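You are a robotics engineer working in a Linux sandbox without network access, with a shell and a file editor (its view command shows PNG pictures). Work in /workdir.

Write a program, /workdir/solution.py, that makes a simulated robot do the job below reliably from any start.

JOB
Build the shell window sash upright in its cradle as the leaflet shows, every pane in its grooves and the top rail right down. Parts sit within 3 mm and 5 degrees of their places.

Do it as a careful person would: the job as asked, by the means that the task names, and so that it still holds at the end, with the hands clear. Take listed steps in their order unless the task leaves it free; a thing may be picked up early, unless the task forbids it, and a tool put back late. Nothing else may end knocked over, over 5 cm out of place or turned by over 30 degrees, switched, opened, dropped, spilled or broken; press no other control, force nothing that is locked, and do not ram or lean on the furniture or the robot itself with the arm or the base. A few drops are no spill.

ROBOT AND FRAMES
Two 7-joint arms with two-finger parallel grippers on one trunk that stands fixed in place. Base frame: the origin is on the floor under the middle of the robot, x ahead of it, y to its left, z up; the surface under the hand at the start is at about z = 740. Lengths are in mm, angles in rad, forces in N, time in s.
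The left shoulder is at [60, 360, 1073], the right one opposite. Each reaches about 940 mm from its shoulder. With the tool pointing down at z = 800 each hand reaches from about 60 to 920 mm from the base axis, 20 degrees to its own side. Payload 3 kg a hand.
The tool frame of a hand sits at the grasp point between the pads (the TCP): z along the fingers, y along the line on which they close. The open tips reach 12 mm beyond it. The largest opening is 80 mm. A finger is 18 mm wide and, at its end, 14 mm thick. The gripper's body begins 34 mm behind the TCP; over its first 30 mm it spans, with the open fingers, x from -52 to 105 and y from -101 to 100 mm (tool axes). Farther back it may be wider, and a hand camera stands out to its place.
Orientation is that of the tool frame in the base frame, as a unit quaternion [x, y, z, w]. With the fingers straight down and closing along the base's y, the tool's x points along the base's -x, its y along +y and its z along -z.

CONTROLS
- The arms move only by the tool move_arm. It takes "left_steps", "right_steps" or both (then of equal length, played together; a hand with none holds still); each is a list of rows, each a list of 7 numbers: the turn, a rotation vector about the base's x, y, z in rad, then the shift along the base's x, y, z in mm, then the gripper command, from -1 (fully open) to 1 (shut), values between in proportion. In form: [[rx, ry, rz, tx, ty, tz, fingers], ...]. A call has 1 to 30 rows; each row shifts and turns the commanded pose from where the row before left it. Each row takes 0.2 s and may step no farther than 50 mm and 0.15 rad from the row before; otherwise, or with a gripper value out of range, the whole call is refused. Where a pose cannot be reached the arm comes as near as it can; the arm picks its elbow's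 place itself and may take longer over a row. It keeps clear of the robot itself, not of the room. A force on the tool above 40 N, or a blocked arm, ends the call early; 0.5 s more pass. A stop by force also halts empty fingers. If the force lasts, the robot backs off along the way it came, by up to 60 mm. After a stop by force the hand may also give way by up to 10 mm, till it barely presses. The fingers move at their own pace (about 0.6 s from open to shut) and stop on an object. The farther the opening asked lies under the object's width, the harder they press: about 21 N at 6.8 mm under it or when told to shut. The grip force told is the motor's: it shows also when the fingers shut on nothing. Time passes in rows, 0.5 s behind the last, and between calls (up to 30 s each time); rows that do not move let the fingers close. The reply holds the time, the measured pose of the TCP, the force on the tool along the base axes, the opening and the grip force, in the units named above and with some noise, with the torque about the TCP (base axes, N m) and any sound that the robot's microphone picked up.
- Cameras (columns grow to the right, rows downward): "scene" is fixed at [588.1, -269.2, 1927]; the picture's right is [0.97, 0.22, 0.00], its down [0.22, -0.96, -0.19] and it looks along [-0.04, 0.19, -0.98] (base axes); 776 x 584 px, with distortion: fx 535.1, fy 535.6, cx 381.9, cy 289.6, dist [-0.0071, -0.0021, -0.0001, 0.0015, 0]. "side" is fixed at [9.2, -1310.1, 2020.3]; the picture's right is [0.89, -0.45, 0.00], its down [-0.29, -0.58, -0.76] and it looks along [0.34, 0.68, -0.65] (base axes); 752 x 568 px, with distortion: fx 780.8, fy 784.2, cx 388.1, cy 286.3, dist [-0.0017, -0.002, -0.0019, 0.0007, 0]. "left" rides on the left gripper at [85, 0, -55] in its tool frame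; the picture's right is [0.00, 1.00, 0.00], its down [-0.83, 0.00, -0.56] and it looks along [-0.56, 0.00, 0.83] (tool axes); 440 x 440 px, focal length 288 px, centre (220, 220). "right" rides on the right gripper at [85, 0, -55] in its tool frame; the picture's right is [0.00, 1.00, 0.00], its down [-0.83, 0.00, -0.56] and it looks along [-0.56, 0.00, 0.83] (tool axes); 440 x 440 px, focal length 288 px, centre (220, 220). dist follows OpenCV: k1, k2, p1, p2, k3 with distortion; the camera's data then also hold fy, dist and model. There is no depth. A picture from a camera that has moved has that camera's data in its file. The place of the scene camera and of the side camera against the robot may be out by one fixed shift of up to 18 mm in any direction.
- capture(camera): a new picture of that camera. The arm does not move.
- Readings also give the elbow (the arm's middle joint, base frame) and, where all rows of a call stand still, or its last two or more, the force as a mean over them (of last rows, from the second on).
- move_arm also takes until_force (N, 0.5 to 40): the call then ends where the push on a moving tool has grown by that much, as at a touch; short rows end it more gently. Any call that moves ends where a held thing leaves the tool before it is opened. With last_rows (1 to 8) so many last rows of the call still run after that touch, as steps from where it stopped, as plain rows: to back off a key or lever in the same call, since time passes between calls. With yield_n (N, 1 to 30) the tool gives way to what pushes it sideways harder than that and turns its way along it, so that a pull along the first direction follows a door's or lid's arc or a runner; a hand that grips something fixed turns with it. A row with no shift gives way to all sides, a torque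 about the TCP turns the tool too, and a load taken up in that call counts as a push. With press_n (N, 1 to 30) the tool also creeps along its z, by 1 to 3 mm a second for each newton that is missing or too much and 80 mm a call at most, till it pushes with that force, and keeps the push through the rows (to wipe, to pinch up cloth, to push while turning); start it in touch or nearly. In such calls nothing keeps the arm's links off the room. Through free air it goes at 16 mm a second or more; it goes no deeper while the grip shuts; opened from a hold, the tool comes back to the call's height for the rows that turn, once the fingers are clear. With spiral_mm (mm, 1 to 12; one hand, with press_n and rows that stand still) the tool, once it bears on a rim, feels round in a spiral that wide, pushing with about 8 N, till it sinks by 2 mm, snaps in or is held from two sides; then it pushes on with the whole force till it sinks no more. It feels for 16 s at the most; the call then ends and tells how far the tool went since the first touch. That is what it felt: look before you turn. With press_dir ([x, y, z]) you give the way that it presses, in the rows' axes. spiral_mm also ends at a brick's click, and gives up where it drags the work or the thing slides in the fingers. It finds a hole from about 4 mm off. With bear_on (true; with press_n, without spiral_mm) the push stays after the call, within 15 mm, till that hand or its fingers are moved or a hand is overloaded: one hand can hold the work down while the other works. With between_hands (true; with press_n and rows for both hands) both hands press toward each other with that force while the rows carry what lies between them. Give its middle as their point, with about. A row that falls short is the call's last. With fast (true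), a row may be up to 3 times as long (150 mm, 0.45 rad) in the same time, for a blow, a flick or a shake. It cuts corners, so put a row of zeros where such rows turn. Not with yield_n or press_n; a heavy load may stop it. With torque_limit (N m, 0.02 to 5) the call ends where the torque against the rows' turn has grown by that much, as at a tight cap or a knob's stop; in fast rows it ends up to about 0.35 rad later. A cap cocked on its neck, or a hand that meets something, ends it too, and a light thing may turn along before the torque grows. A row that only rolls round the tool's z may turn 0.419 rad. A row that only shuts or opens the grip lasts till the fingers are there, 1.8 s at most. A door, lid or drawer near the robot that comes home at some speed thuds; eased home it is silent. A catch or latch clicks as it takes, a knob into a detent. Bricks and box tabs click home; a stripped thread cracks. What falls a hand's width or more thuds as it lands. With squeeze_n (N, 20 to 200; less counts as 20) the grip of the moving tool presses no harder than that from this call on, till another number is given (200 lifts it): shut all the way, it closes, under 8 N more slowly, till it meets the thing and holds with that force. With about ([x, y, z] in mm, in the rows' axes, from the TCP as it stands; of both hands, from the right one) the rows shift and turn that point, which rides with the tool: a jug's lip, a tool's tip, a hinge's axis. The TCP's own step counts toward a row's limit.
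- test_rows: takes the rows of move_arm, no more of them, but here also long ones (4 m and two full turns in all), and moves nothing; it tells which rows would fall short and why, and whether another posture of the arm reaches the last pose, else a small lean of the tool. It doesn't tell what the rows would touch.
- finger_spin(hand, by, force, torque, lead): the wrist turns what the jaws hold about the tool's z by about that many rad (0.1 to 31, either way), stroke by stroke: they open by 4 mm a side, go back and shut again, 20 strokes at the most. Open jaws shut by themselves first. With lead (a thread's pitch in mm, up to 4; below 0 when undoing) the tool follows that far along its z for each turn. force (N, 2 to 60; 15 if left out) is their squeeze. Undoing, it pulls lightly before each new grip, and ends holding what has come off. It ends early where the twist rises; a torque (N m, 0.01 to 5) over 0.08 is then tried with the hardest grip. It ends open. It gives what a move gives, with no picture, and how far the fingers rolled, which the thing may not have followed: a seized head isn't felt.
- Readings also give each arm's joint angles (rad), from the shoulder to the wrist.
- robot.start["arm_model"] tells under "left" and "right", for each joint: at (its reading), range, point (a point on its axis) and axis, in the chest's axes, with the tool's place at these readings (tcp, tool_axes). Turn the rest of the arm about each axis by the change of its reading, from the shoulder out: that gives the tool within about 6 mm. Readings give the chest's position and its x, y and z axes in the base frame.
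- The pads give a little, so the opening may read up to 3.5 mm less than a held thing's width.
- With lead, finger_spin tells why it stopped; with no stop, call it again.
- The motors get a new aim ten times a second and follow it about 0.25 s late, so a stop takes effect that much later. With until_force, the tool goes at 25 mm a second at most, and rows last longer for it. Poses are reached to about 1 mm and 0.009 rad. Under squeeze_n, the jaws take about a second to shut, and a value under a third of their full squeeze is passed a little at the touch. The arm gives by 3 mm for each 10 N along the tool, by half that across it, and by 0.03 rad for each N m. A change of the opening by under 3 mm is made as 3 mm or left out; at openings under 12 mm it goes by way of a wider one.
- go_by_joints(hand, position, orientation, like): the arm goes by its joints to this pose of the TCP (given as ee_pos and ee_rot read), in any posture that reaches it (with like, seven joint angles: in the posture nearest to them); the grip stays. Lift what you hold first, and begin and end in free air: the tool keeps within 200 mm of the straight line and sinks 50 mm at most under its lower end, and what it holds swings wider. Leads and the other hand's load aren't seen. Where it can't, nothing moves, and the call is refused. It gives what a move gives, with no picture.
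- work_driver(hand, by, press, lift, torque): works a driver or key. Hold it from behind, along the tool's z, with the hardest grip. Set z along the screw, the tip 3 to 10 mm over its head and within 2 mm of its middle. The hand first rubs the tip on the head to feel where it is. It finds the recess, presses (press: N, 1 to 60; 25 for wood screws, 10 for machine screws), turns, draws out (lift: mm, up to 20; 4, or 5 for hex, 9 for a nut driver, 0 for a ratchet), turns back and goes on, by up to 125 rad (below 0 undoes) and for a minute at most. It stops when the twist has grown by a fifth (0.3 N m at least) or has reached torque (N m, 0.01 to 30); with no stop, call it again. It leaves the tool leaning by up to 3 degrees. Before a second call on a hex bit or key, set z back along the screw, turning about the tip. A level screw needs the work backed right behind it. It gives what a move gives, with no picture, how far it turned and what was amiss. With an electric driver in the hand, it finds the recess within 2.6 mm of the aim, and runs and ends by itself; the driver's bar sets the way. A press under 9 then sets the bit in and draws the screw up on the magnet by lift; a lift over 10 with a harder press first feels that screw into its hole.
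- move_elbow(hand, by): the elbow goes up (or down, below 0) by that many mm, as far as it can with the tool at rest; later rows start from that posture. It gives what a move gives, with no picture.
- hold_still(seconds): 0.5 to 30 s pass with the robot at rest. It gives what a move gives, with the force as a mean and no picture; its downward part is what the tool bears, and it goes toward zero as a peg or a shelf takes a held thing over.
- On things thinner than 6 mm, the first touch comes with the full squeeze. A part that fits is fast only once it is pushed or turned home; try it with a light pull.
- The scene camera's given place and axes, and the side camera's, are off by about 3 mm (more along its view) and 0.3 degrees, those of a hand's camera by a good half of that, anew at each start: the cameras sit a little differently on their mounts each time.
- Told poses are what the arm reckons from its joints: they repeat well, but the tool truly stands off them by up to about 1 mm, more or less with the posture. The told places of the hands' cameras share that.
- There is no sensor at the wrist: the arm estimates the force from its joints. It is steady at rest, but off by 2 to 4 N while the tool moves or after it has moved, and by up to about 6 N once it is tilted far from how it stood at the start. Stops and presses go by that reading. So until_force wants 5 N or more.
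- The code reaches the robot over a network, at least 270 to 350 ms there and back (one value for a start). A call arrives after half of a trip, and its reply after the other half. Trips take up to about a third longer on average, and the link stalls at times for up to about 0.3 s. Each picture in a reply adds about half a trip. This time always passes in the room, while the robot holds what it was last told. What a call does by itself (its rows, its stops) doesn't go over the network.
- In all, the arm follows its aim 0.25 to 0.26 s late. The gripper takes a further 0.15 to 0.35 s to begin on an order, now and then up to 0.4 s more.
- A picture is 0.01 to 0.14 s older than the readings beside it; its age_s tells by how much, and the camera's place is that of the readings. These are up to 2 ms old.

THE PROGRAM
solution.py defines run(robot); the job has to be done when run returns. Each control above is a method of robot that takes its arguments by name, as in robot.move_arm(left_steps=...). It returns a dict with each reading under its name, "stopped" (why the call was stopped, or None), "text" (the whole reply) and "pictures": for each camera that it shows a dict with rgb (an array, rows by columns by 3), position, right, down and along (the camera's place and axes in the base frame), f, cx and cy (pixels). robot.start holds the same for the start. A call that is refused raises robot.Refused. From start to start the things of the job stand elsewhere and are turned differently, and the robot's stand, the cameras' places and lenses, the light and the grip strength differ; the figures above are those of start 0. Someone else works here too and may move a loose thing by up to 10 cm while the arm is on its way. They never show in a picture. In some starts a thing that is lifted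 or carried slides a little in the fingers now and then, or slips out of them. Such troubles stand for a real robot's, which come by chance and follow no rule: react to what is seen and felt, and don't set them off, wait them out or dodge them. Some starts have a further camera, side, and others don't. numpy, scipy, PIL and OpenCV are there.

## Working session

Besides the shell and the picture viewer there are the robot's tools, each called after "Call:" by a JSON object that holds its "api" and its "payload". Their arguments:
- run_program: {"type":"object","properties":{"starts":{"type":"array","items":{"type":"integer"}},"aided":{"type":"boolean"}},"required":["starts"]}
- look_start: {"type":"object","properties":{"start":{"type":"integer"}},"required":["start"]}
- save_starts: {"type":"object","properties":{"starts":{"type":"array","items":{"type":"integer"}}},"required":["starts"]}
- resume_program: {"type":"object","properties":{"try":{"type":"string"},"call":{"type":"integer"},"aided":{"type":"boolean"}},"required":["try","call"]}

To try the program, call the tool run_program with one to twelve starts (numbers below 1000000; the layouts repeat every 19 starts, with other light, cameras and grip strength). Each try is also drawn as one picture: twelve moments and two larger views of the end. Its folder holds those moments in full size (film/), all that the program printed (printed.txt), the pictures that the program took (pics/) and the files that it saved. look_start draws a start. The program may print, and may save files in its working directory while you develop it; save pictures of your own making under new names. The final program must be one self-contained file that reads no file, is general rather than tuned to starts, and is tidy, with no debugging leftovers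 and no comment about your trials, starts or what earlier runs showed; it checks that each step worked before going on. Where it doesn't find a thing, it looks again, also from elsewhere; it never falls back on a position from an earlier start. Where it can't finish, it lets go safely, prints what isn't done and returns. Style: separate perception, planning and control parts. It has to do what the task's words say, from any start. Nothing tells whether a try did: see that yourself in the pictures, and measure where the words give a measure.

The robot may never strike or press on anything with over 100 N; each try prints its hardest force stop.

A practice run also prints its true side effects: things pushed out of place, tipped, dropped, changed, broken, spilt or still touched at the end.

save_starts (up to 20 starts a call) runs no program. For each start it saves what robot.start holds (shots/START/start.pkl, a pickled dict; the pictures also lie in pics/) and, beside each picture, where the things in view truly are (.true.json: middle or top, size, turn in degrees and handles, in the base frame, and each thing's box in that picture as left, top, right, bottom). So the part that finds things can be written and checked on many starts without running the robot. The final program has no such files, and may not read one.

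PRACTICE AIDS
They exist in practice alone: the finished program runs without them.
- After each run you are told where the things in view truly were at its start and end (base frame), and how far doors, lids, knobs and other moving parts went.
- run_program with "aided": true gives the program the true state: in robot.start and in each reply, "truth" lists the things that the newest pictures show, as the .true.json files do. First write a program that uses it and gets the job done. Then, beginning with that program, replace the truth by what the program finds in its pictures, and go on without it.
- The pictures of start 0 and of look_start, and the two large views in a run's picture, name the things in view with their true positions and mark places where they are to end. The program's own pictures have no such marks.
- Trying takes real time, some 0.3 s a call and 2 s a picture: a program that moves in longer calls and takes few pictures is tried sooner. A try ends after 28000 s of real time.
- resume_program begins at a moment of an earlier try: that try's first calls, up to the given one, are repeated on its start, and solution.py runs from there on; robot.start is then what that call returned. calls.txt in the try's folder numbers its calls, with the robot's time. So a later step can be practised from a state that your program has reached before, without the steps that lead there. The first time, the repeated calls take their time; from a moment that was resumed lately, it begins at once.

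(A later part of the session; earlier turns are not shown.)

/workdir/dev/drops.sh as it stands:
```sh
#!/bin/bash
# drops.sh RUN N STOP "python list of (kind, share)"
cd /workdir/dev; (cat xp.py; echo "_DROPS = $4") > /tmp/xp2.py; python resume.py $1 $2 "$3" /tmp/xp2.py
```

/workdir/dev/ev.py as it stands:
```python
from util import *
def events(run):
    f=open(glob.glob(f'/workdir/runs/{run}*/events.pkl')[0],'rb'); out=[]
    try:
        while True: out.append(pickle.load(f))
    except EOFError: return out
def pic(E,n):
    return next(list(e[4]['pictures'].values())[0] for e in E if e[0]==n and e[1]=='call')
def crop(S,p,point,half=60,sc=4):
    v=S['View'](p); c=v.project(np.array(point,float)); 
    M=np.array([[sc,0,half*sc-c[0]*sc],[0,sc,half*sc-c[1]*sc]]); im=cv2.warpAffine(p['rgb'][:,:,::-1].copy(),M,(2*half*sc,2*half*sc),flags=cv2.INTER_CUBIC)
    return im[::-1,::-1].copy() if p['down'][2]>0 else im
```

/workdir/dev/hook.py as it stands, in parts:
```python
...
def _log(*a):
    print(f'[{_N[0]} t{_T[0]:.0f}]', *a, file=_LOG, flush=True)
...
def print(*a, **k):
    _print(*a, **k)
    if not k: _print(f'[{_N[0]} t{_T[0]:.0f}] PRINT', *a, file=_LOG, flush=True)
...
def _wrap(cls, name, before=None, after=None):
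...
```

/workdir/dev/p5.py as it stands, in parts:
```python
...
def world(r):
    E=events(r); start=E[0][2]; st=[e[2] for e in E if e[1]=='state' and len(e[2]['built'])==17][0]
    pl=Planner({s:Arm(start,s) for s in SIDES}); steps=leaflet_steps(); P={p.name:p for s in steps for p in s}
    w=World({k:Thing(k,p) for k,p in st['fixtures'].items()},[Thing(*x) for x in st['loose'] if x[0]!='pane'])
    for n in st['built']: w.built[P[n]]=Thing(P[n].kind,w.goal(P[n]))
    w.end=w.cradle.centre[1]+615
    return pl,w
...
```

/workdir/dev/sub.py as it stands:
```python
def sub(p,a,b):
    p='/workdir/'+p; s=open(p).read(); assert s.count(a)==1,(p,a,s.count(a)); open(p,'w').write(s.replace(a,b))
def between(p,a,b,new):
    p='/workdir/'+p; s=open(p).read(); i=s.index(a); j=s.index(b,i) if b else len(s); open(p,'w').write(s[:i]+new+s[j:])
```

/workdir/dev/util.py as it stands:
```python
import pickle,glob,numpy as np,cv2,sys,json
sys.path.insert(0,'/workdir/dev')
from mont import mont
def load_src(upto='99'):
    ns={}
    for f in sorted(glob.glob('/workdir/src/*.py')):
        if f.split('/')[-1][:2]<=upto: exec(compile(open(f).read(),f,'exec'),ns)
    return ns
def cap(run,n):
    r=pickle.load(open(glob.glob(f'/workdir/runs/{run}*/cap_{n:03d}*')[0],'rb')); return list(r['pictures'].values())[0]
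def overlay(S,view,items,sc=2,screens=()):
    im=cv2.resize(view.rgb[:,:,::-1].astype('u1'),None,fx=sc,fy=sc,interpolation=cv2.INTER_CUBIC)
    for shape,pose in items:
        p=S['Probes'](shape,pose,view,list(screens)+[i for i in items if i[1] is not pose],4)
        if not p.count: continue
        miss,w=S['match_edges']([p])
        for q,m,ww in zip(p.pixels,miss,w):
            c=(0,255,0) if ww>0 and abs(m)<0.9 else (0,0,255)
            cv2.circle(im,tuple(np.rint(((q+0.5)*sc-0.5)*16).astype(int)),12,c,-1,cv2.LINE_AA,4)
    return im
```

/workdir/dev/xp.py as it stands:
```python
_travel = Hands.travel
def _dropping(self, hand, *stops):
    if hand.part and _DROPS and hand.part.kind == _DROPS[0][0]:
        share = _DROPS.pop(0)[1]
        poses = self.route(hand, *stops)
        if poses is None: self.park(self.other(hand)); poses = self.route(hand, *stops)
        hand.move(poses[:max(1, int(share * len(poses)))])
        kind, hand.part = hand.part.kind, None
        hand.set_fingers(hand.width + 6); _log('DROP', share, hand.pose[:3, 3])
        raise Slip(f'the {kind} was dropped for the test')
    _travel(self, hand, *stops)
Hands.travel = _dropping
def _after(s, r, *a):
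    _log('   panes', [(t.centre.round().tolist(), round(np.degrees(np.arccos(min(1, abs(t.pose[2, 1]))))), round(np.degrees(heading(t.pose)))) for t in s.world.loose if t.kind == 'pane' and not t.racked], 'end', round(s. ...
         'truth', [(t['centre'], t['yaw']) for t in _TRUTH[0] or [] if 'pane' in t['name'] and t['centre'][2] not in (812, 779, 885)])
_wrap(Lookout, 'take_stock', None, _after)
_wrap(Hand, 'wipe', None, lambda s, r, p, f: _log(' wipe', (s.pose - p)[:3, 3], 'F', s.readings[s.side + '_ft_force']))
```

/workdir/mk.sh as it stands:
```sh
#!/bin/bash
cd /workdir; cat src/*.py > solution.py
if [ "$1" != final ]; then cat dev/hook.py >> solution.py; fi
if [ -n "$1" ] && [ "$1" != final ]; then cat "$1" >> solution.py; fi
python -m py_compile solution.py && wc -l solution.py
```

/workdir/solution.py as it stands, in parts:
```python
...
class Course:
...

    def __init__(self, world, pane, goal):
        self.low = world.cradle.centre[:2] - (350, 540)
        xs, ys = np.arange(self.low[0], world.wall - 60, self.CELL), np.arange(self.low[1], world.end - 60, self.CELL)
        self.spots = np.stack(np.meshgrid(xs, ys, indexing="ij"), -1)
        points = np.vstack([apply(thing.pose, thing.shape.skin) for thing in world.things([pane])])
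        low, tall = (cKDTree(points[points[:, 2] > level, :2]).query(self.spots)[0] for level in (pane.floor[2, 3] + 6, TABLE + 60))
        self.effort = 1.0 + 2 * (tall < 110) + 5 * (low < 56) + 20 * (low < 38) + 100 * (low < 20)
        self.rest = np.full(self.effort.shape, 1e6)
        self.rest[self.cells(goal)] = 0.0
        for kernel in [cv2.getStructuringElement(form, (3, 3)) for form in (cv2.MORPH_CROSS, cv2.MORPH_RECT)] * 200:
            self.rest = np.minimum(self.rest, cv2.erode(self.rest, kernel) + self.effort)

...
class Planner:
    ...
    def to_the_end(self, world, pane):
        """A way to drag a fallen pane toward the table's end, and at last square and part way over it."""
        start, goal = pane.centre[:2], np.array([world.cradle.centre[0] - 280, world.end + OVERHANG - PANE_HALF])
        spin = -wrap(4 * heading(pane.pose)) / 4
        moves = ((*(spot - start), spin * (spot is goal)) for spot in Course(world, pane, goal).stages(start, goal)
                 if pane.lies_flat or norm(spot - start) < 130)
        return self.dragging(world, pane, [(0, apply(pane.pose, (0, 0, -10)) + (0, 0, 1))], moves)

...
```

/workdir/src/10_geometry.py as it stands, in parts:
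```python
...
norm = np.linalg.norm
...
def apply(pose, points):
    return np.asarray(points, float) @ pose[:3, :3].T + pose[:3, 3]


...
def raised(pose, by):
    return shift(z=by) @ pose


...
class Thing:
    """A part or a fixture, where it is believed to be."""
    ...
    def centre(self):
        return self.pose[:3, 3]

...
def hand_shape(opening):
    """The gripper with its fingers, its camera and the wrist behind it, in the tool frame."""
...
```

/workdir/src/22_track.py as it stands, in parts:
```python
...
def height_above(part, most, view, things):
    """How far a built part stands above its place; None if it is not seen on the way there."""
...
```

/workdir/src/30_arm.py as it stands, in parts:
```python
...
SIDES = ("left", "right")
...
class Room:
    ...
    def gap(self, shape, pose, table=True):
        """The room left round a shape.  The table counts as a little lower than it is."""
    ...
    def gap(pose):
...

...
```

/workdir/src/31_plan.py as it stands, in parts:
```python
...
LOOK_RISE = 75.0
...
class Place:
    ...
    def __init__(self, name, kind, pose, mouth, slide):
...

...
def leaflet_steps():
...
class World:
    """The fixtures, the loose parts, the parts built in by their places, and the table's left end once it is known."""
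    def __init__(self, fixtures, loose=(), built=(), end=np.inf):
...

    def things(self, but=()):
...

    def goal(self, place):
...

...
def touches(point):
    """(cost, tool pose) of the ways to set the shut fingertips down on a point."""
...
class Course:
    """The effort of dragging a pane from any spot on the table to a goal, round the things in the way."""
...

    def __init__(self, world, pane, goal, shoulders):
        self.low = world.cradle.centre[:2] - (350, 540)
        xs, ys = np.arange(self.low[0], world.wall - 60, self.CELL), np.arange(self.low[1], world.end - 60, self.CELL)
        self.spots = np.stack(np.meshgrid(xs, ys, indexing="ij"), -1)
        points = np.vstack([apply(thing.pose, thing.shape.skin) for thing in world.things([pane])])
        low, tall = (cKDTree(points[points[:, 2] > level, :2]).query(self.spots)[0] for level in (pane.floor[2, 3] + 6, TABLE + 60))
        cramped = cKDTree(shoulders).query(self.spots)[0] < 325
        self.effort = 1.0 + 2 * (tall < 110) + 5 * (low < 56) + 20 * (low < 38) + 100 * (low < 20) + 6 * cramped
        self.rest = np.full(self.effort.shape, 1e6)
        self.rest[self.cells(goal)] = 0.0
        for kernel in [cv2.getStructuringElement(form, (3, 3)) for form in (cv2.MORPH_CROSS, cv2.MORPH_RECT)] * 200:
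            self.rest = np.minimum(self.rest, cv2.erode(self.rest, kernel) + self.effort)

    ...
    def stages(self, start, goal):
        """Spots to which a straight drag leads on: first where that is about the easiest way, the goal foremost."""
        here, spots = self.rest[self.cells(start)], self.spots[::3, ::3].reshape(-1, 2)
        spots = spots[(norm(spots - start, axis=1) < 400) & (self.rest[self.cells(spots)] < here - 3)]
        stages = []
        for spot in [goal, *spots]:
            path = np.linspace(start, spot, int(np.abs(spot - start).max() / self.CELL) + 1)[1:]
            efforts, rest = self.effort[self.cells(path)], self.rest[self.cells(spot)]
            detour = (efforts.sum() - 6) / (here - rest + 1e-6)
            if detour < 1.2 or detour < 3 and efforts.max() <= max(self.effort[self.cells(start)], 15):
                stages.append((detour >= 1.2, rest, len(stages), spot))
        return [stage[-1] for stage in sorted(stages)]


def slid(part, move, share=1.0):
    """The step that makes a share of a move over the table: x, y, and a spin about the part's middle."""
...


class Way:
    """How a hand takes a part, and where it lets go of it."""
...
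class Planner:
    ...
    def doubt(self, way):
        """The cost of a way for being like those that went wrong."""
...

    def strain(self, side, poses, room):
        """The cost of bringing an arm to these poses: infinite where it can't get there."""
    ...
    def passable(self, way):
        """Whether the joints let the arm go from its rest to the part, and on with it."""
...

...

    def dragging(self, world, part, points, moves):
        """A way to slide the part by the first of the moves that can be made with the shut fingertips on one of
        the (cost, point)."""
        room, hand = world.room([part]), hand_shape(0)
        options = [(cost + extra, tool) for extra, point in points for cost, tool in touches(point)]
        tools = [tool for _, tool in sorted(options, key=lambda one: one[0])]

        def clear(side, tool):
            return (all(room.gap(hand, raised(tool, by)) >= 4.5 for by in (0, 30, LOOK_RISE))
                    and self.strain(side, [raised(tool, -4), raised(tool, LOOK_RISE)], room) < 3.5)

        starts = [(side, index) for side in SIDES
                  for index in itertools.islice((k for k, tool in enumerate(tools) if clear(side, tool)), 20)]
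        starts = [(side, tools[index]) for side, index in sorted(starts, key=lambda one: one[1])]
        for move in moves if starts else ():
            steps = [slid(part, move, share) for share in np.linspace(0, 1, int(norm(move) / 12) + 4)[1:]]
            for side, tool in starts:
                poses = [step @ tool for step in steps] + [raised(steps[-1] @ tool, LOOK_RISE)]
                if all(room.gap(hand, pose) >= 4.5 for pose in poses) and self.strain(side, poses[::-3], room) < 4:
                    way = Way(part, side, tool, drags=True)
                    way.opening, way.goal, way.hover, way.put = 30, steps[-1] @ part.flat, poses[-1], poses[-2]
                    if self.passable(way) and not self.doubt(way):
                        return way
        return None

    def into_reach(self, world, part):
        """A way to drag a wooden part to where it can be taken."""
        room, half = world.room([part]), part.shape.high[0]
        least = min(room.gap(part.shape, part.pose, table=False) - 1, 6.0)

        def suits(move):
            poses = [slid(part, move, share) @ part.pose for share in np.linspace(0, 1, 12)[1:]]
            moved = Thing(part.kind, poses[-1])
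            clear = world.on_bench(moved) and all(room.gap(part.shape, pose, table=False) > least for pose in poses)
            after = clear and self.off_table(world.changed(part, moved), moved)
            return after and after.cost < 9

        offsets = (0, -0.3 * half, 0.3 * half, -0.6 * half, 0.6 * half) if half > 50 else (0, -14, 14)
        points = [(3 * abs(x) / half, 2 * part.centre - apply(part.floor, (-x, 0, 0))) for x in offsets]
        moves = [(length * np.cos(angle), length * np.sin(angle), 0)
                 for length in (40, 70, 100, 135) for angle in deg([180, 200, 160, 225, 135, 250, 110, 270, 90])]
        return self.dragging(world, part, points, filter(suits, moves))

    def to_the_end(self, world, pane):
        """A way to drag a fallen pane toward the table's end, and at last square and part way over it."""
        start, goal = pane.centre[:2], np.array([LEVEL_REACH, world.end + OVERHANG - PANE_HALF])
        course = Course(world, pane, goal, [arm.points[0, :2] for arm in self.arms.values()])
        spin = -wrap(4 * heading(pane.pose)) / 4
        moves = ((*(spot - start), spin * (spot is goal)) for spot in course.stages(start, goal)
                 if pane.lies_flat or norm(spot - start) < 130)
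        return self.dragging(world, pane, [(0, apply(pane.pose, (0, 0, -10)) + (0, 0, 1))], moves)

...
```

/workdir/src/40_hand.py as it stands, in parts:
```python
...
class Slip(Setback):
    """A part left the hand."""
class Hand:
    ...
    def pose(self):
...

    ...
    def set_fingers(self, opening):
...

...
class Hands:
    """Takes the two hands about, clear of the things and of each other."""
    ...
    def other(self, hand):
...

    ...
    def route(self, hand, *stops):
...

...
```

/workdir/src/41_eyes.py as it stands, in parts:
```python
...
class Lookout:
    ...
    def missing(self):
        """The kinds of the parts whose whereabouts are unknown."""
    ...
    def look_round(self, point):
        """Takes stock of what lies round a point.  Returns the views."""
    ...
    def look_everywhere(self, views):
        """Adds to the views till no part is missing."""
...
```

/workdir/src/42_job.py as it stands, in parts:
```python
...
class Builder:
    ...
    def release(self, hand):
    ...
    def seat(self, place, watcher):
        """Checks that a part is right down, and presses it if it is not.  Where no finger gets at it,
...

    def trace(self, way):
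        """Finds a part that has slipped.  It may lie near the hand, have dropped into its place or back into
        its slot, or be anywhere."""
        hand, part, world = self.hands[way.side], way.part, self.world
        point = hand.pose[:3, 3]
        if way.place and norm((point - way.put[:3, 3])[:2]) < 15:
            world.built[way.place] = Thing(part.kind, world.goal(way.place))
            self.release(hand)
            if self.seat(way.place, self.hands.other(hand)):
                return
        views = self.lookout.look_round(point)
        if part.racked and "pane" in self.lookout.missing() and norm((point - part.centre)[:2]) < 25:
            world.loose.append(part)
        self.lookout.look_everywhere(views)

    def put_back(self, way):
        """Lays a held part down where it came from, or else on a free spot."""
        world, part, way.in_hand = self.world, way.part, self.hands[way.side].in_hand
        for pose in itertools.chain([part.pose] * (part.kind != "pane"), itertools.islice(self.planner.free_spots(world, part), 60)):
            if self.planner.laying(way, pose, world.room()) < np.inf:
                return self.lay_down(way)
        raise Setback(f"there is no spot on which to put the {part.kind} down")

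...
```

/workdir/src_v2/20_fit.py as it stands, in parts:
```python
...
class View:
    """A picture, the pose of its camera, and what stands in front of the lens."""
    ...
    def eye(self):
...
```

```bash
cd /workdir/dev && cat > e.py <<'EOF'
from sub import *
P='src/31_plan.py'
sub(P,'def __init__(self, world, pane, goal, shoulders):','def __init__(self, world, pane, goal):')
sub(P,'''        cramped = cKDTree(shoulders).query(self.spots)[0] < 325
        self.effort = 1.0 + 2 * (tall < 110) + 5 * (low < 56) + 20 * (low < 38) + 100 * (low < 20) + 6 * cramped
''','''        behind, beside = np.moveaxis(self.spots - world.cradle.centre[:2], 2, 0)
        out_of_reach = (behind > 0) & (np.abs(beside) < 15)
        self.effort = 1.0 + 2 * (tall < 110) + 5 * (low < 56) + 20 * (low < 38) + 100 * ((low < 20) | out_of_reach)
''')
sub(P,'''        course = Course(world, pane, goal, [arm.points[0, :2] for arm in self.arms.values()])
''','')
sub(P,'for spot in course.stages(start, goal)','for spot in Course(world, pane, goal).stages(start, goal)')
between(P,'    def dragging(','    def into_reach(','''    def footholds(self, points, room):
        """(side, tool pose) of ways, each unlike the others, to set the shut fingertips on one of the (cost, point)."""
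        options, found = [(cost + extra, tool) for extra, point in points for cost, tool in touches(point)], []
        for (_, tool), side in itertools.product(sorted(options, key=lambda one: one[0]), SIDES):
            if (all(one != side or norm(other[:3, :3] - tool[:3, :3]) > 0.55 for one, other in found)
                    and all(room.gap(hand_shape(0), raised(tool, by)) >= 5 for by in (0, 30, LOOK_RISE))
                    and self.strain(side, [raised(tool, -4), raised(tool, LOOK_RISE)], room) < 3.5):
                found.append((side, tool))
        return found

    def dragging(self, world, part, points, moves):
        """A way to slide the part by the first of the moves that can be made with the fingertips on one of the points."""
        room = world.room([part])
        footholds = self.footholds(points, room)
        for move in moves if footholds else ():
            steps = [slid(part, move, share) for share in np.linspace(1, 0, int(norm(move) / 12) + 4)[:-1]]
            for side, tool in footholds:
                poses = [raised(steps[0] @ tool, LOOK_RISE)] + [step @ tool for step in steps]
                if all(room.gap(hand_shape(0), pose) >= 4.5 for pose in poses) and self.strain(side, poses[:1] + poses[1::3], room) < 4:
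                    way = Way(part, side, tool, drags=True)
                    way.opening, way.goal, way.hover, way.put = 30, steps[0] @ part.flat, *poses[:2]
                    if self.passable(way) and not self.doubt(way):
                        return way
        return None

''')
sub(P,'''        return self.dragging(world, pane, [(0, apply(pane.pose, (0, 0, -10)) + (0, 0, 1))], moves)''','''        return self.dragging(world, pane, [(0, apply(pane.pose, (0, 0, -10)) + (0, 0, 1))], moves)''')
EOF
python e.py; export OMP_NUM_THREADS=1; (python p4.py 1 4 011_start49 011_start50 011_start51 011_start52 011_start53 > o0.txt 2>&1 &) ; timeout 520 python p4.py 2 4 011_start54 011_start55 011_start56 011_start57 011_start67 > o1.txt 2>&1; sleep 40; cat o0.txt o1.txt | awk '/STUCK/{print; next} {n++; k+=gsub(/[lr][0-9]+\[/,"")} END{print n, k/n}'; cat o0.txt o1.txt | awk '{printf "%s/%s ", $(NF-1), $NF}'
```

```text
52 rack [-21. 369.] [176.  84.] STUCK 3s
67 rack [115. 365.] [115. 204.] STUCK 3s
67 rack [115. 365.] [ 89. 189.] l35[130. 180.] STUCK 6s
37 2.59459
1/1s 1/5s 1/6s 1/1s 10/1s 10/4s 10/6s 10/2s 10/10s 10/5s 10/2s 10/5s 2/4s 2/9s STUCK/3s 2/3s 1/2s 1/6s 1/11s 1/3s 12/10s 12/3s 12/6s 12/1s 1/1s 1/1s 1/10s 1/1s 1/3s 1/5s 1/8s 1/1s 1/6s 1/9s 1/5s 1/10s STUCK/3s 12/1s STUCK/6s 12/1s 
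```

```bash
cd /workdir/dev && cat > e.py <<'EOF'
from sub import *
P='src/31_plan.py'
sub(P,'''[(0, apply(pane.pose, (0, 0, -10)) + (0, 0, 1))], moves)''','''[(abs(x) / 6, apply(pane.pose, (x, 0, -10)) + (0, 0, 1)) for x in (0, -21, 21)], moves)''')
sub(P,'for spot in [goal, *spots]:','for spot in [goal] * int(norm(goal - start) < 220) + list(spots):')
EOF
python e.py; ./drops.sh 011_start52 412 "top rail" "[('pane',0.6)]"
```

```text
2324 solution.py
```

Call:
{"api": "resume_program", "payload": {"try": "011_start52", "call": 412, "aided": true}}

```text
start 52: the program ran to its end; ended at 1310 s after 90 calls; force stops 0; side effects: none; picture: runs/016_start52/film.png
truly, at the start (base frame, mm): sash rail middle [557.0, -63.0, 754.0], turned -95.0 degrees; sash rail middle [738.0, -83.0, 754.0], turned -91.0 degrees; sash stile middle [725.0, -436.0, 753.0], turned 87.0 degrees; sash mullion middle [867.0, -369.0, 748.0], turned 80.0 degrees; sash mullion middle [360.0, -237.0, 748.0], turned -90.0 degrees; sash mullion middle [800.0, -343.0, 748.0], turned -85.0 degrees; sash stile middle [534.0, -499.0, 753.0], turned 119.0 degrees; shell pane middle [556.0, 395.0, 779.0], turned -116.0 degrees; shell pane middle [517.0, 316.0, 779.0], turned -116.0 degrees; shell pane middle [607.0, 370.0, 779.0], turned -116.0 degrees; shell pane middle [567.0, 291.0, 779.0], turned -116.0 degrees; shell pane middle [657.0, 345.0, 779.0], turned -116.0 degrees; shell pane middle [618.0, 266.0, 779.0], turned -116.0 degrees; shell pane middle [707.0, 320.0, 779.0], turned -116.0 degrees; shell pane middle [668.0, 242.0, 779.0], turned -116.0 degrees; short bar middle [866.0, 264.0, 747.0], turned -140.0 degrees
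truly, at the end (base frame, mm): sash rail middle [423.0, -49.0, 754.0], turned -90.0 degrees; sash rail middle [633.0, -50.0, 769.0], turned -90.0 degrees; sash stile middle [633.0, -207.0, 849.0], turned -89.0 degrees; sash mullion middle [633.0, -126.0, 849.0], turned -16.0 degrees; sash mullion middle [633.0, 26.0, 849.0], turned 171.0 degrees; sash mullion middle [633.0, -50.0, 849.0], turned 7.0 degrees; sash stile middle [633.0, 107.0, 849.0], turned 91.0 degrees; shell pane middle [633.0, -12.0, 812.0], turned 90.0 degrees; shell pane middle [633.0, 64.0, 812.0], turned 90.0 degrees; shell pane middle [633.0, -164.0, 812.0], turned -90.0 degrees; shell pane middle [633.0, -88.0, 812.0], turned 90.0 degrees; shell pane middle [633.0, -12.0, 885.0], turned 90.0 degrees; shell pane middle [633.0, 64.0, 885.0], turned 90.0 degrees; shell pane middle [633.0, -164.0, 885.0], turned -180.0 degrees; shell pane middle [634.0, -88.0, 885.0], turned 90.0 degrees; short bar middle [633.0, -164.0, 849.0], turned -90.0 degrees
the pane was dropped for the test
```

```bash
cd /workdir && cat runs/016_start52/log.txt | grep -v "find_again\|align_view\|camera_mount\|fit_held" | cut -c1-200
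```

```text
[412 t0] == upper pane 4 left from [708.1 321.7 779. ] tilt 0 cost 0.9 lift 0.0 open 26 cpu 1 wall 428
[418 t1090]  feel 9 [-0.  -0.4  0.1] [-0.3 -0.  -0. ] F [1.6, -0.4, 1.0]
[419 t1091]  fingers 1.4 36.3
[422 t1106] move_arm {} heard: thud
[422 t1106] DROP 0.6 [ 672.6   97.5 1025.3]
[422 t1106] PRINT the pane was dropped for the test
[424 t1111]  fit check_rack sash v1 0.86/0.97/0.62/267 [ 1.6  2.3 -0.1] [-0.1  0.   0.1] 
[429 t1128]  fit inspect pane v1 1.00/0.98/0.88/123 [-1.9  0.9  0.3] [0.  0.  0.3]  truth-fit [ 0.2 -0.5  0.6]
[429 t1128] stock rack[613. 320. 740.] rail[426. -49. 754.] missing []
[429 t1128]    panes [([731.0, 57.0, 740.0], 0, -136)] end 564.4 truth [([731.0, 56.0, 741.0], -46.0)]
[429 t1128] == drag pane to [763.9 221.2 740. ] left from [730.8  56.5 740.4] tilt 25 cost 0.0 lift 0.0 open 30 cpu 23 wall 521
[432 t1148]  fingers 0.0 28.2
[434 t1152] move_arm {'until_force': 7} stopped in row 7 (left hand): the force on the tool changed by as much as was asked; the commanded pose now li
[434 t1152]  feel 7 [0.5 0.  8.1] [ 0.2  0.  -0.1] F [0.2, 2.4, 0.8]
[435 t1153] move_arm {'until_force': 7} stopped in row 2 (left hand): the force on the tool changed by as much as was asked; the commanded pose now li
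[435 t1153]  feel 7 [ 0.1 -0.2  8.1] [ 0.1 -0.3 -0.1] F [1.0, 0.4, 0.0]
[436 t1158]  wipe [ 1.7 -1.1  0.5] F [0.4, -2.5, 8.8]
[439 t1166]  fit check_rack sash v1 0.88/0.99/0.72/273 [ 1.2 -1.2 -0.8] [-0.1 -0.   0. ] 
[439 t1166] stock rack[614. 319. 740.] rail[426. -49. 754.] missing []
[439 t1166]    panes [([768.0, 217.0, 740.0], 0, -136)] end 564.4 truth [([766.0, 216.0, 741.0], -45.0)]
[439 t1166] == drag pane to [823.9 371.2 740. ] left from [768.  216.8 740.1] tilt 15 cost 0.0 lift 0.0 open 30 cpu 29 wall 569
[442 t1179]  fingers 0.0 26.3
[444 t1182] move_arm {'until_force': 7} stopped in row 7 (left hand): the force on the tool changed by as much as was asked; the commanded pose now li
[444 t1182]  feel 7 [-0.1  0.8  8.1] [-0.2  0.1 -0.3] F [-0.4, 1.0, -0.1]
[445 t1184] move_arm {'until_force': 7} stopped in row 2 (left hand): the force on the tool changed by as much as was asked; the commanded pose now li
[445 t1184]  feel 7 [-0.4  0.4  8.1] [-0.3 -0.1  0.1] F [-0.8, 0.5, 0.1]
[446 t1189]  wipe [ 2.  -1.5  0.5] F [-1.9, -2.2, 9.7]
[449 t1195]  fit check_rack sash v1 0.96/0.99/0.78/196 [-2.2 -0.2 -0.6] [ 0.1 -0.   0.1] 
[449 t1195] stock rack[612. 319. 740.] rail[426. -49. 754.] missing []
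[449 t1195]    panes [([828.0, 368.0, 740.0], 0, -136)] end 564.4 truth [([827.0, 368.0, 741.0], -46.0)]
[449 t1195] == drag pane to [673.9 491.2 740. ] left from [828.3 368.4 740.1] tilt 0 cost 0.0 lift 0.0 open 30 cpu 32 wall 602
[452 t1202]  fingers 0.0 28.6
[454 t1206] move_arm {'until_force': 7} stopped in row 7 (left hand): the force on the tool changed by as much as was asked; the commanded pose now li
[454 t1206]  feel 7 [-0.1  0.4  7.5] [-0.1 -0.1 -0.1] F [1.1, -1.1, -0.9]
[455 t1207] move_arm {'until_force': 7} stopped in row 2 (left hand): the force on the tool changed by as much as was asked; the commanded pose now li
[455 t1207]  feel 7 [-0.4  0.2  7.5] [-0.1 -0.1 -0.1] F [0.8, -1.6, 0.1]
[456 t1213]  wipe [ 2.1 -0.4  0.3] F [1.0, -2.2, 9.7]
[459 t1217]  fit check_rack sash v1 0.89/0.81/0.71/299 [ 1.5 -1.4 -1.1] [ 0.1  0.  -0.2] 
[459 t1217] stock rack[614. 317. 740.] rail[426. -49. 754.] missing []
[459 t1217]    panes [([678.0, 490.0, 740.0], 0, -135)] end 564.4 truth [([677.0, 490.0, 741.0], -45.0)]
[459 t1217] == drag pane to [613.9 491.2 740. ] left from [677.9 490.1 740.2] tilt 0 cost 0.0 lift 0.0 open 30 cpu 34 wall 631
[462 t1224]  fingers 0.0 28.9
[464 t1228] move_arm {'until_force': 7} stopped in row 7 (left hand): the force on the tool changed by as much as was asked; the commanded pose now li
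[464 t1228]  feel 7 [-0.4  0.4  7.5] [0.1 0.3 0.2] F [-0.7, 0.7, 3.1]
[465 t1229] move_arm {'until_force': 7} stopped in row 2 (left hand): the force on the tool changed by as much as was asked; the commanded pose now li
[465 t1229]  feel 7 [0.1 0.2 7.6] [-0.3  0.   0.2] F [-0.3, 0.3, 0.4]
[466 t1232]  wipe [2.1 0.8 0.1] F [3.9, -1.0, 8.0]
[469 t1235]  fit check_rack sash v1 0.97/0.97/0.75/102 [-0.2  0.8 -0.1] [ 0.  -0.  -0.1] 
[469 t1235] stock rack[613. 318. 740.] rail[426. -49. 754.] missing []
[469 t1235]    panes [([618.0, 492.0, 740.0], 0, -135)] end 564.4 truth [([616.0, 491.0, 741.0], -46.0)]
[469 t1235] == drag pane to [403.9 491.2 740. ] left from [617.9 491.5 740.1] tilt 0 cost 0.0 lift 0.0 open 30 cpu 37 wall 655
[472 t1242]  fingers 0.0 26.7
[474 t1246] move_arm {'until_force': 7} stopped in row 7 (left hand): the force on the tool changed by as much as was asked; the commanded pose now li
[474 t1246]  feel 7 [-0.1 -0.2  7.6] [-0.1  0.1  0.1] F [2.1, -1.0, 0.2]
[475 t1247] move_arm {'until_force': 7} stopped in row 2 (left hand): the force on the tool changed by as much as was asked; the commanded pose now li
[475 t1247]  feel 7 [ 0.3 -0.1  7.6] [-0.1  0.1 -0.1] F [2.5, -1.1, -1.1]
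[476 t1254]  wipe [ 1.5 -0.   0.1] F [2.9, 0.1, 9.3]
[479 t1258]  fit check_rack sash v1 1.00/0.98/0.76/215 [ 2.  -0.9 -0. ] [0.  0.  0.2] 
[479 t1258] stock rack[615. 317. 740.] rail[426. -49. 754.] missing []
[479 t1258]    panes [([406.0, 491.0, 740.0], 0, -136)] end 564.4 truth [([405.0, 491.0, 741.0], -46.0)]
[479 t1258] == drag pane to [400.  556.4 740. ] left from [406.5 491.  740.2] tilt 0 cost 0.0 lift 0.0 open 30 cpu 39 wall 684
[482 t1265]  fingers 0.0 27.1
[484 t1268] move_arm {'until_force': 7} stopped in row 7 (left hand): the force on the tool changed by as much as was asked; the commanded pose now li
[484 t1268]  feel 7 [-0.3  0.1  7.5] [-0.2  0.1  0.1] F [-1.2, 0.7, 1.3]
[485 t1270] move_arm {'until_force': 7} stopped in row 2 (left hand): the force on the tool changed by as much as was asked; the commanded pose now li
[485 t1270]  feel 7 [-0.1  0.1  7.5] [-0.2  0.   0.1] F [0.4, -0.4, -1.2]
[486 t1272]  wipe [ 0.7 -0.8  0.3] F [0.4, -3.3, 10.4]
[489 t1276]  fit check_rack sash v1 0.95/0.95/0.72/153 [-0.1 -0.4 -0.1] [ 0. -0. -0.] 
[489 t1276] stock rack[615. 317. 740.] rail[426. -49. 754.] missing []
[489 t1276]    panes [([401.0, 555.0, 740.0], 0, -178)] end 564.4 truth [([399.0, 555.0, 741.0], -87.0)]
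[489 t1276] == upper pane 4 left from [401.1 555.  740.1] tilt 90 cost 4.1 lift 0.0 open 26 cpu 40 wall 708
[492 t1284]  feel 9 [-0.2  0.  -1.5] [ 0.  -0.2 -0.2] F [0.9, 0.3, 1.9]
[493 t1286]  fingers 0.7 36.0
[497 t1299]  watch (array([ 330.4, -162.6, 1049.4]), np.float64(0.0))
[499 t1306]  feel 12 [0.3 0.  0.7] [ 0.1 -0.4  0. ] F [1.7, 0.1, 1.9]
[502 t1309]  height upper pane 4 0.0
[502 t1309] == top rail right from [425.5 -48.8 754. ] tilt 0 cost 0.0 lift 0.0 open 52 cpu 41 wall 771
[502 t1309] end wall 771
```

View /workdir/runs/016_start52/film.png

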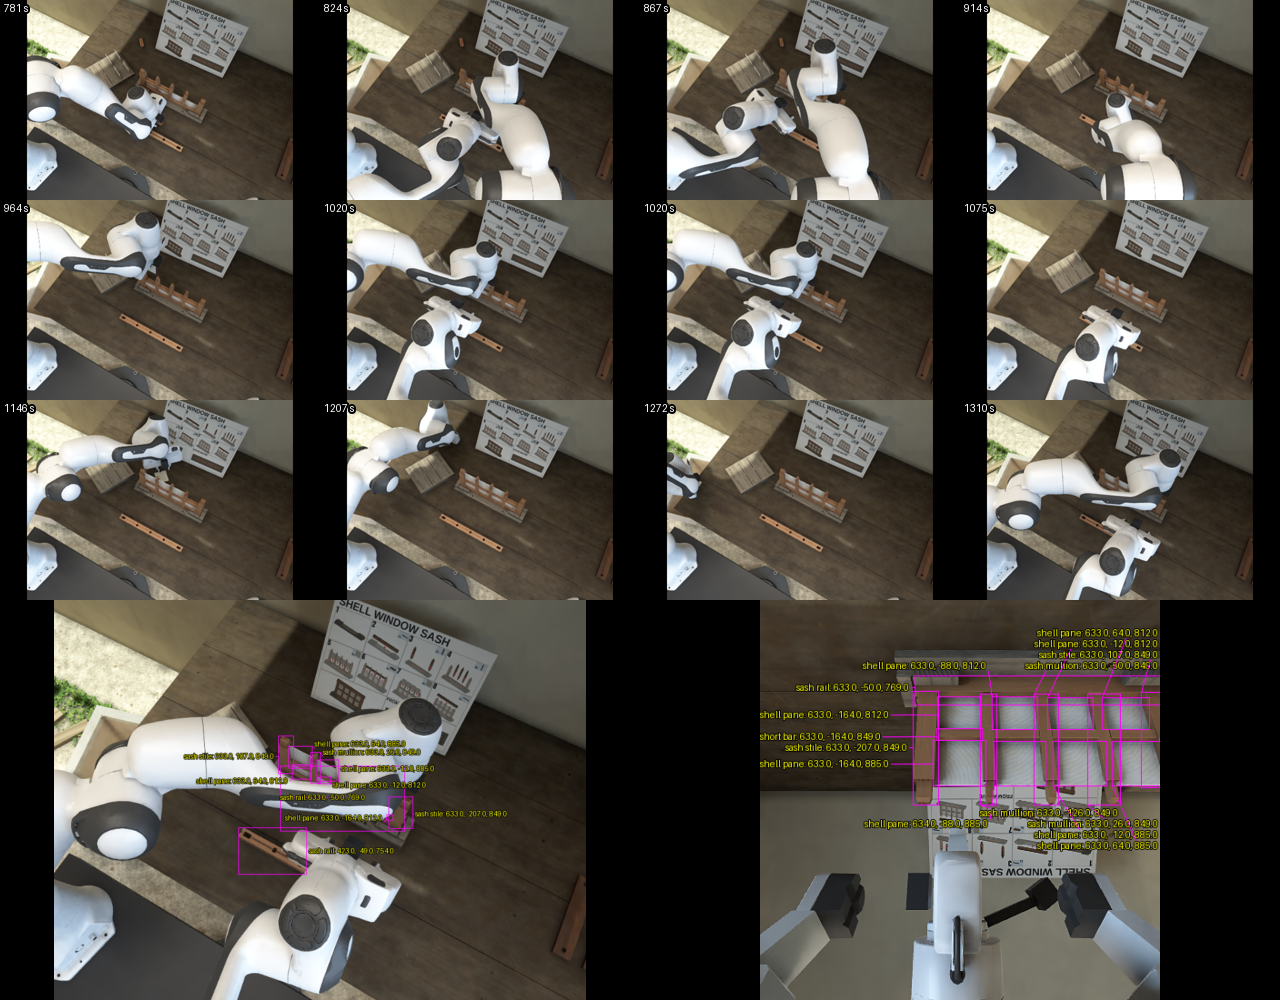

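```bash
cd /workdir/dev && cat > q7.py <<'EOF'
from ev import *
import collections
S=load_src('31'); globals().update(S)
steps=leaflet_steps(); P={p.name:p for s in steps for p in s}; res=collections.defaultdict(list)
for r in sys.argv[1:]:
    E=events(r); states=[e for e in E if e[1]=='state']
    for a,b in zip(states,states[1:]):
        new=[n for n in b[2]['built'] if n not in a[2]['built']]
        if not new: continue
        st=a[2]; place=P[new[0]]
        w=World({k:Thing(k,p) for k,p in st['fixtures'].items()},[])
        for n in st['built']: w.built[P[n]]=Thing(P[n].kind,w.goal(P[n]))
        fits=[e for e in E if a[0]<e[0]<=b[0] and e[1]=='fit' and e[2]=='fit_held']
        if not fits: continue
        f=fits[0]; caps=[e for e in E if a[0]<e[0]<=f[0] and e[1]=='call' and e[2]=='capture'][-2]
        v=View(list(caps[4]['pictures'].values())[0],np.eye(4),80); v.pose=f[6][0]
        held=Thing(place.kind,f[5]); part=Thing(place.kind,w.goal(place))
        most=max(4,place.entry-30) if place.kind in('pane','bar') else 4
        h=height_above(part,most,v,w.things()+[held])
        res[place.name[:-2]].append(None if h is None else round(float(h)))
for k,v in res.items(): print(k,len(v),[x for x in v if x is not None])
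EOF
python q7.py 011_start49 011_start50 011_start51 011_start52 011_start53 011_start54 011_start55 011_start56 011_start57 011_start67
```

```text
bottom ra 10 [3]
stile 20 [0, -1, 4, 0, 0, 0, 0, -10, 5, 0, -1, -10, -9, 0, 7]
mullion 30 [0, 0, 0, 3, 3, 3, -1, 3, 3, 3, 0, 3, 3, 2, 3]
lower pane 40 [132, 118, 76, 72, 76, 118, 70, 72, 72, 114, 132, 74, 132, 76, 76]
short bar 40 []
upper pane 40 [58, 16, 56, 18, 14, 14, 14, 50, 60, 54, 18, 54, 20, 60, 20, 60]
```

```bash
cd /workdir/dev && cat > e.py <<'EOF'
from sub import *
J='src/42_job.py'
between(J,'    def trace(','    def put_back(','''    def trace(self, way):
        """Finds a part that has slipped.  It may lie near the hand, have dropped back into its slot, lie anywhere,
        or have dropped into its place."""
        hand, part, world = self.hands[way.side], way.part, self.world
        point = hand.pose[:3, 3]
        self.release(hand)
        views = self.lookout.look_round(point)
        if part.racked and "pane" in self.lookout.missing() and norm((point - part.centre)[:2]) < 25:
            world.loose.append(part)
        self.lookout.look_everywhere(views)
        if way.place and part.kind in self.lookout.missing() and norm((point - way.put[:3, 3])[:2]) < 25:
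            world.built[way.place] = Thing(part.kind, world.goal(way.place))
            self.seat(way.place, self.hands.other(hand))

''')
sub(J,'''        point = hand.pose[:3, 3]
        self.release(hand)
''','''        point = hand.pose[:3, 3]
''')
EOF
python e.py; cat > xp3.py <<'EOF'
_DROPS = None
def _plan(s, r, robot):
    global _DROPS
    rng = np.random.default_rng(int(abs(sum(robot.start['left_ee_pos']) * 10)) + _SEED)
    order = {}
    for kind, count, many in (('pane', 8, 2), ('bar', 5, 1), (rng.choice(['mullion', 'stile', 'rail']), 2, 1)):
        for k in rng.choice(count, many, replace=False): order[(str(kind), int(k))] = round(rng.uniform(0.08, 1.0), 2)
    _DROPS = order; _log('DROPS', order)
_wrap(Builder, '__init__', None, _plan)
_CARRIED = collections.Counter()
def _dropping(self, hand, *stops):
    if hand.part:
        key = hand.part.kind, _CARRIED[hand.part.kind]; _CARRIED[hand.part.kind] += 1
        poses = key in _DROPS and self.route(hand, *stops)
        if poses:
            hand.move(poses[:max(1, int(_DROPS[key] * len(poses)))])
            kind, hand.part = hand.part.kind, None
            hand.set_fingers(hand.width + 6); _log('DROP', kind, _DROPS[key], hand.pose[:3, 3])
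            raise Slip(f'the {kind} was dropped for the test')
    _travel(self, hand, *stops)
Hands.travel = _dropping
EOF
(cat xp.py xp3.py; echo "_SEED = 1") > /tmp/xp4.py; cd ..; ./mk.sh /tmp/xp4.py
```

```text
2341 solution.py
```

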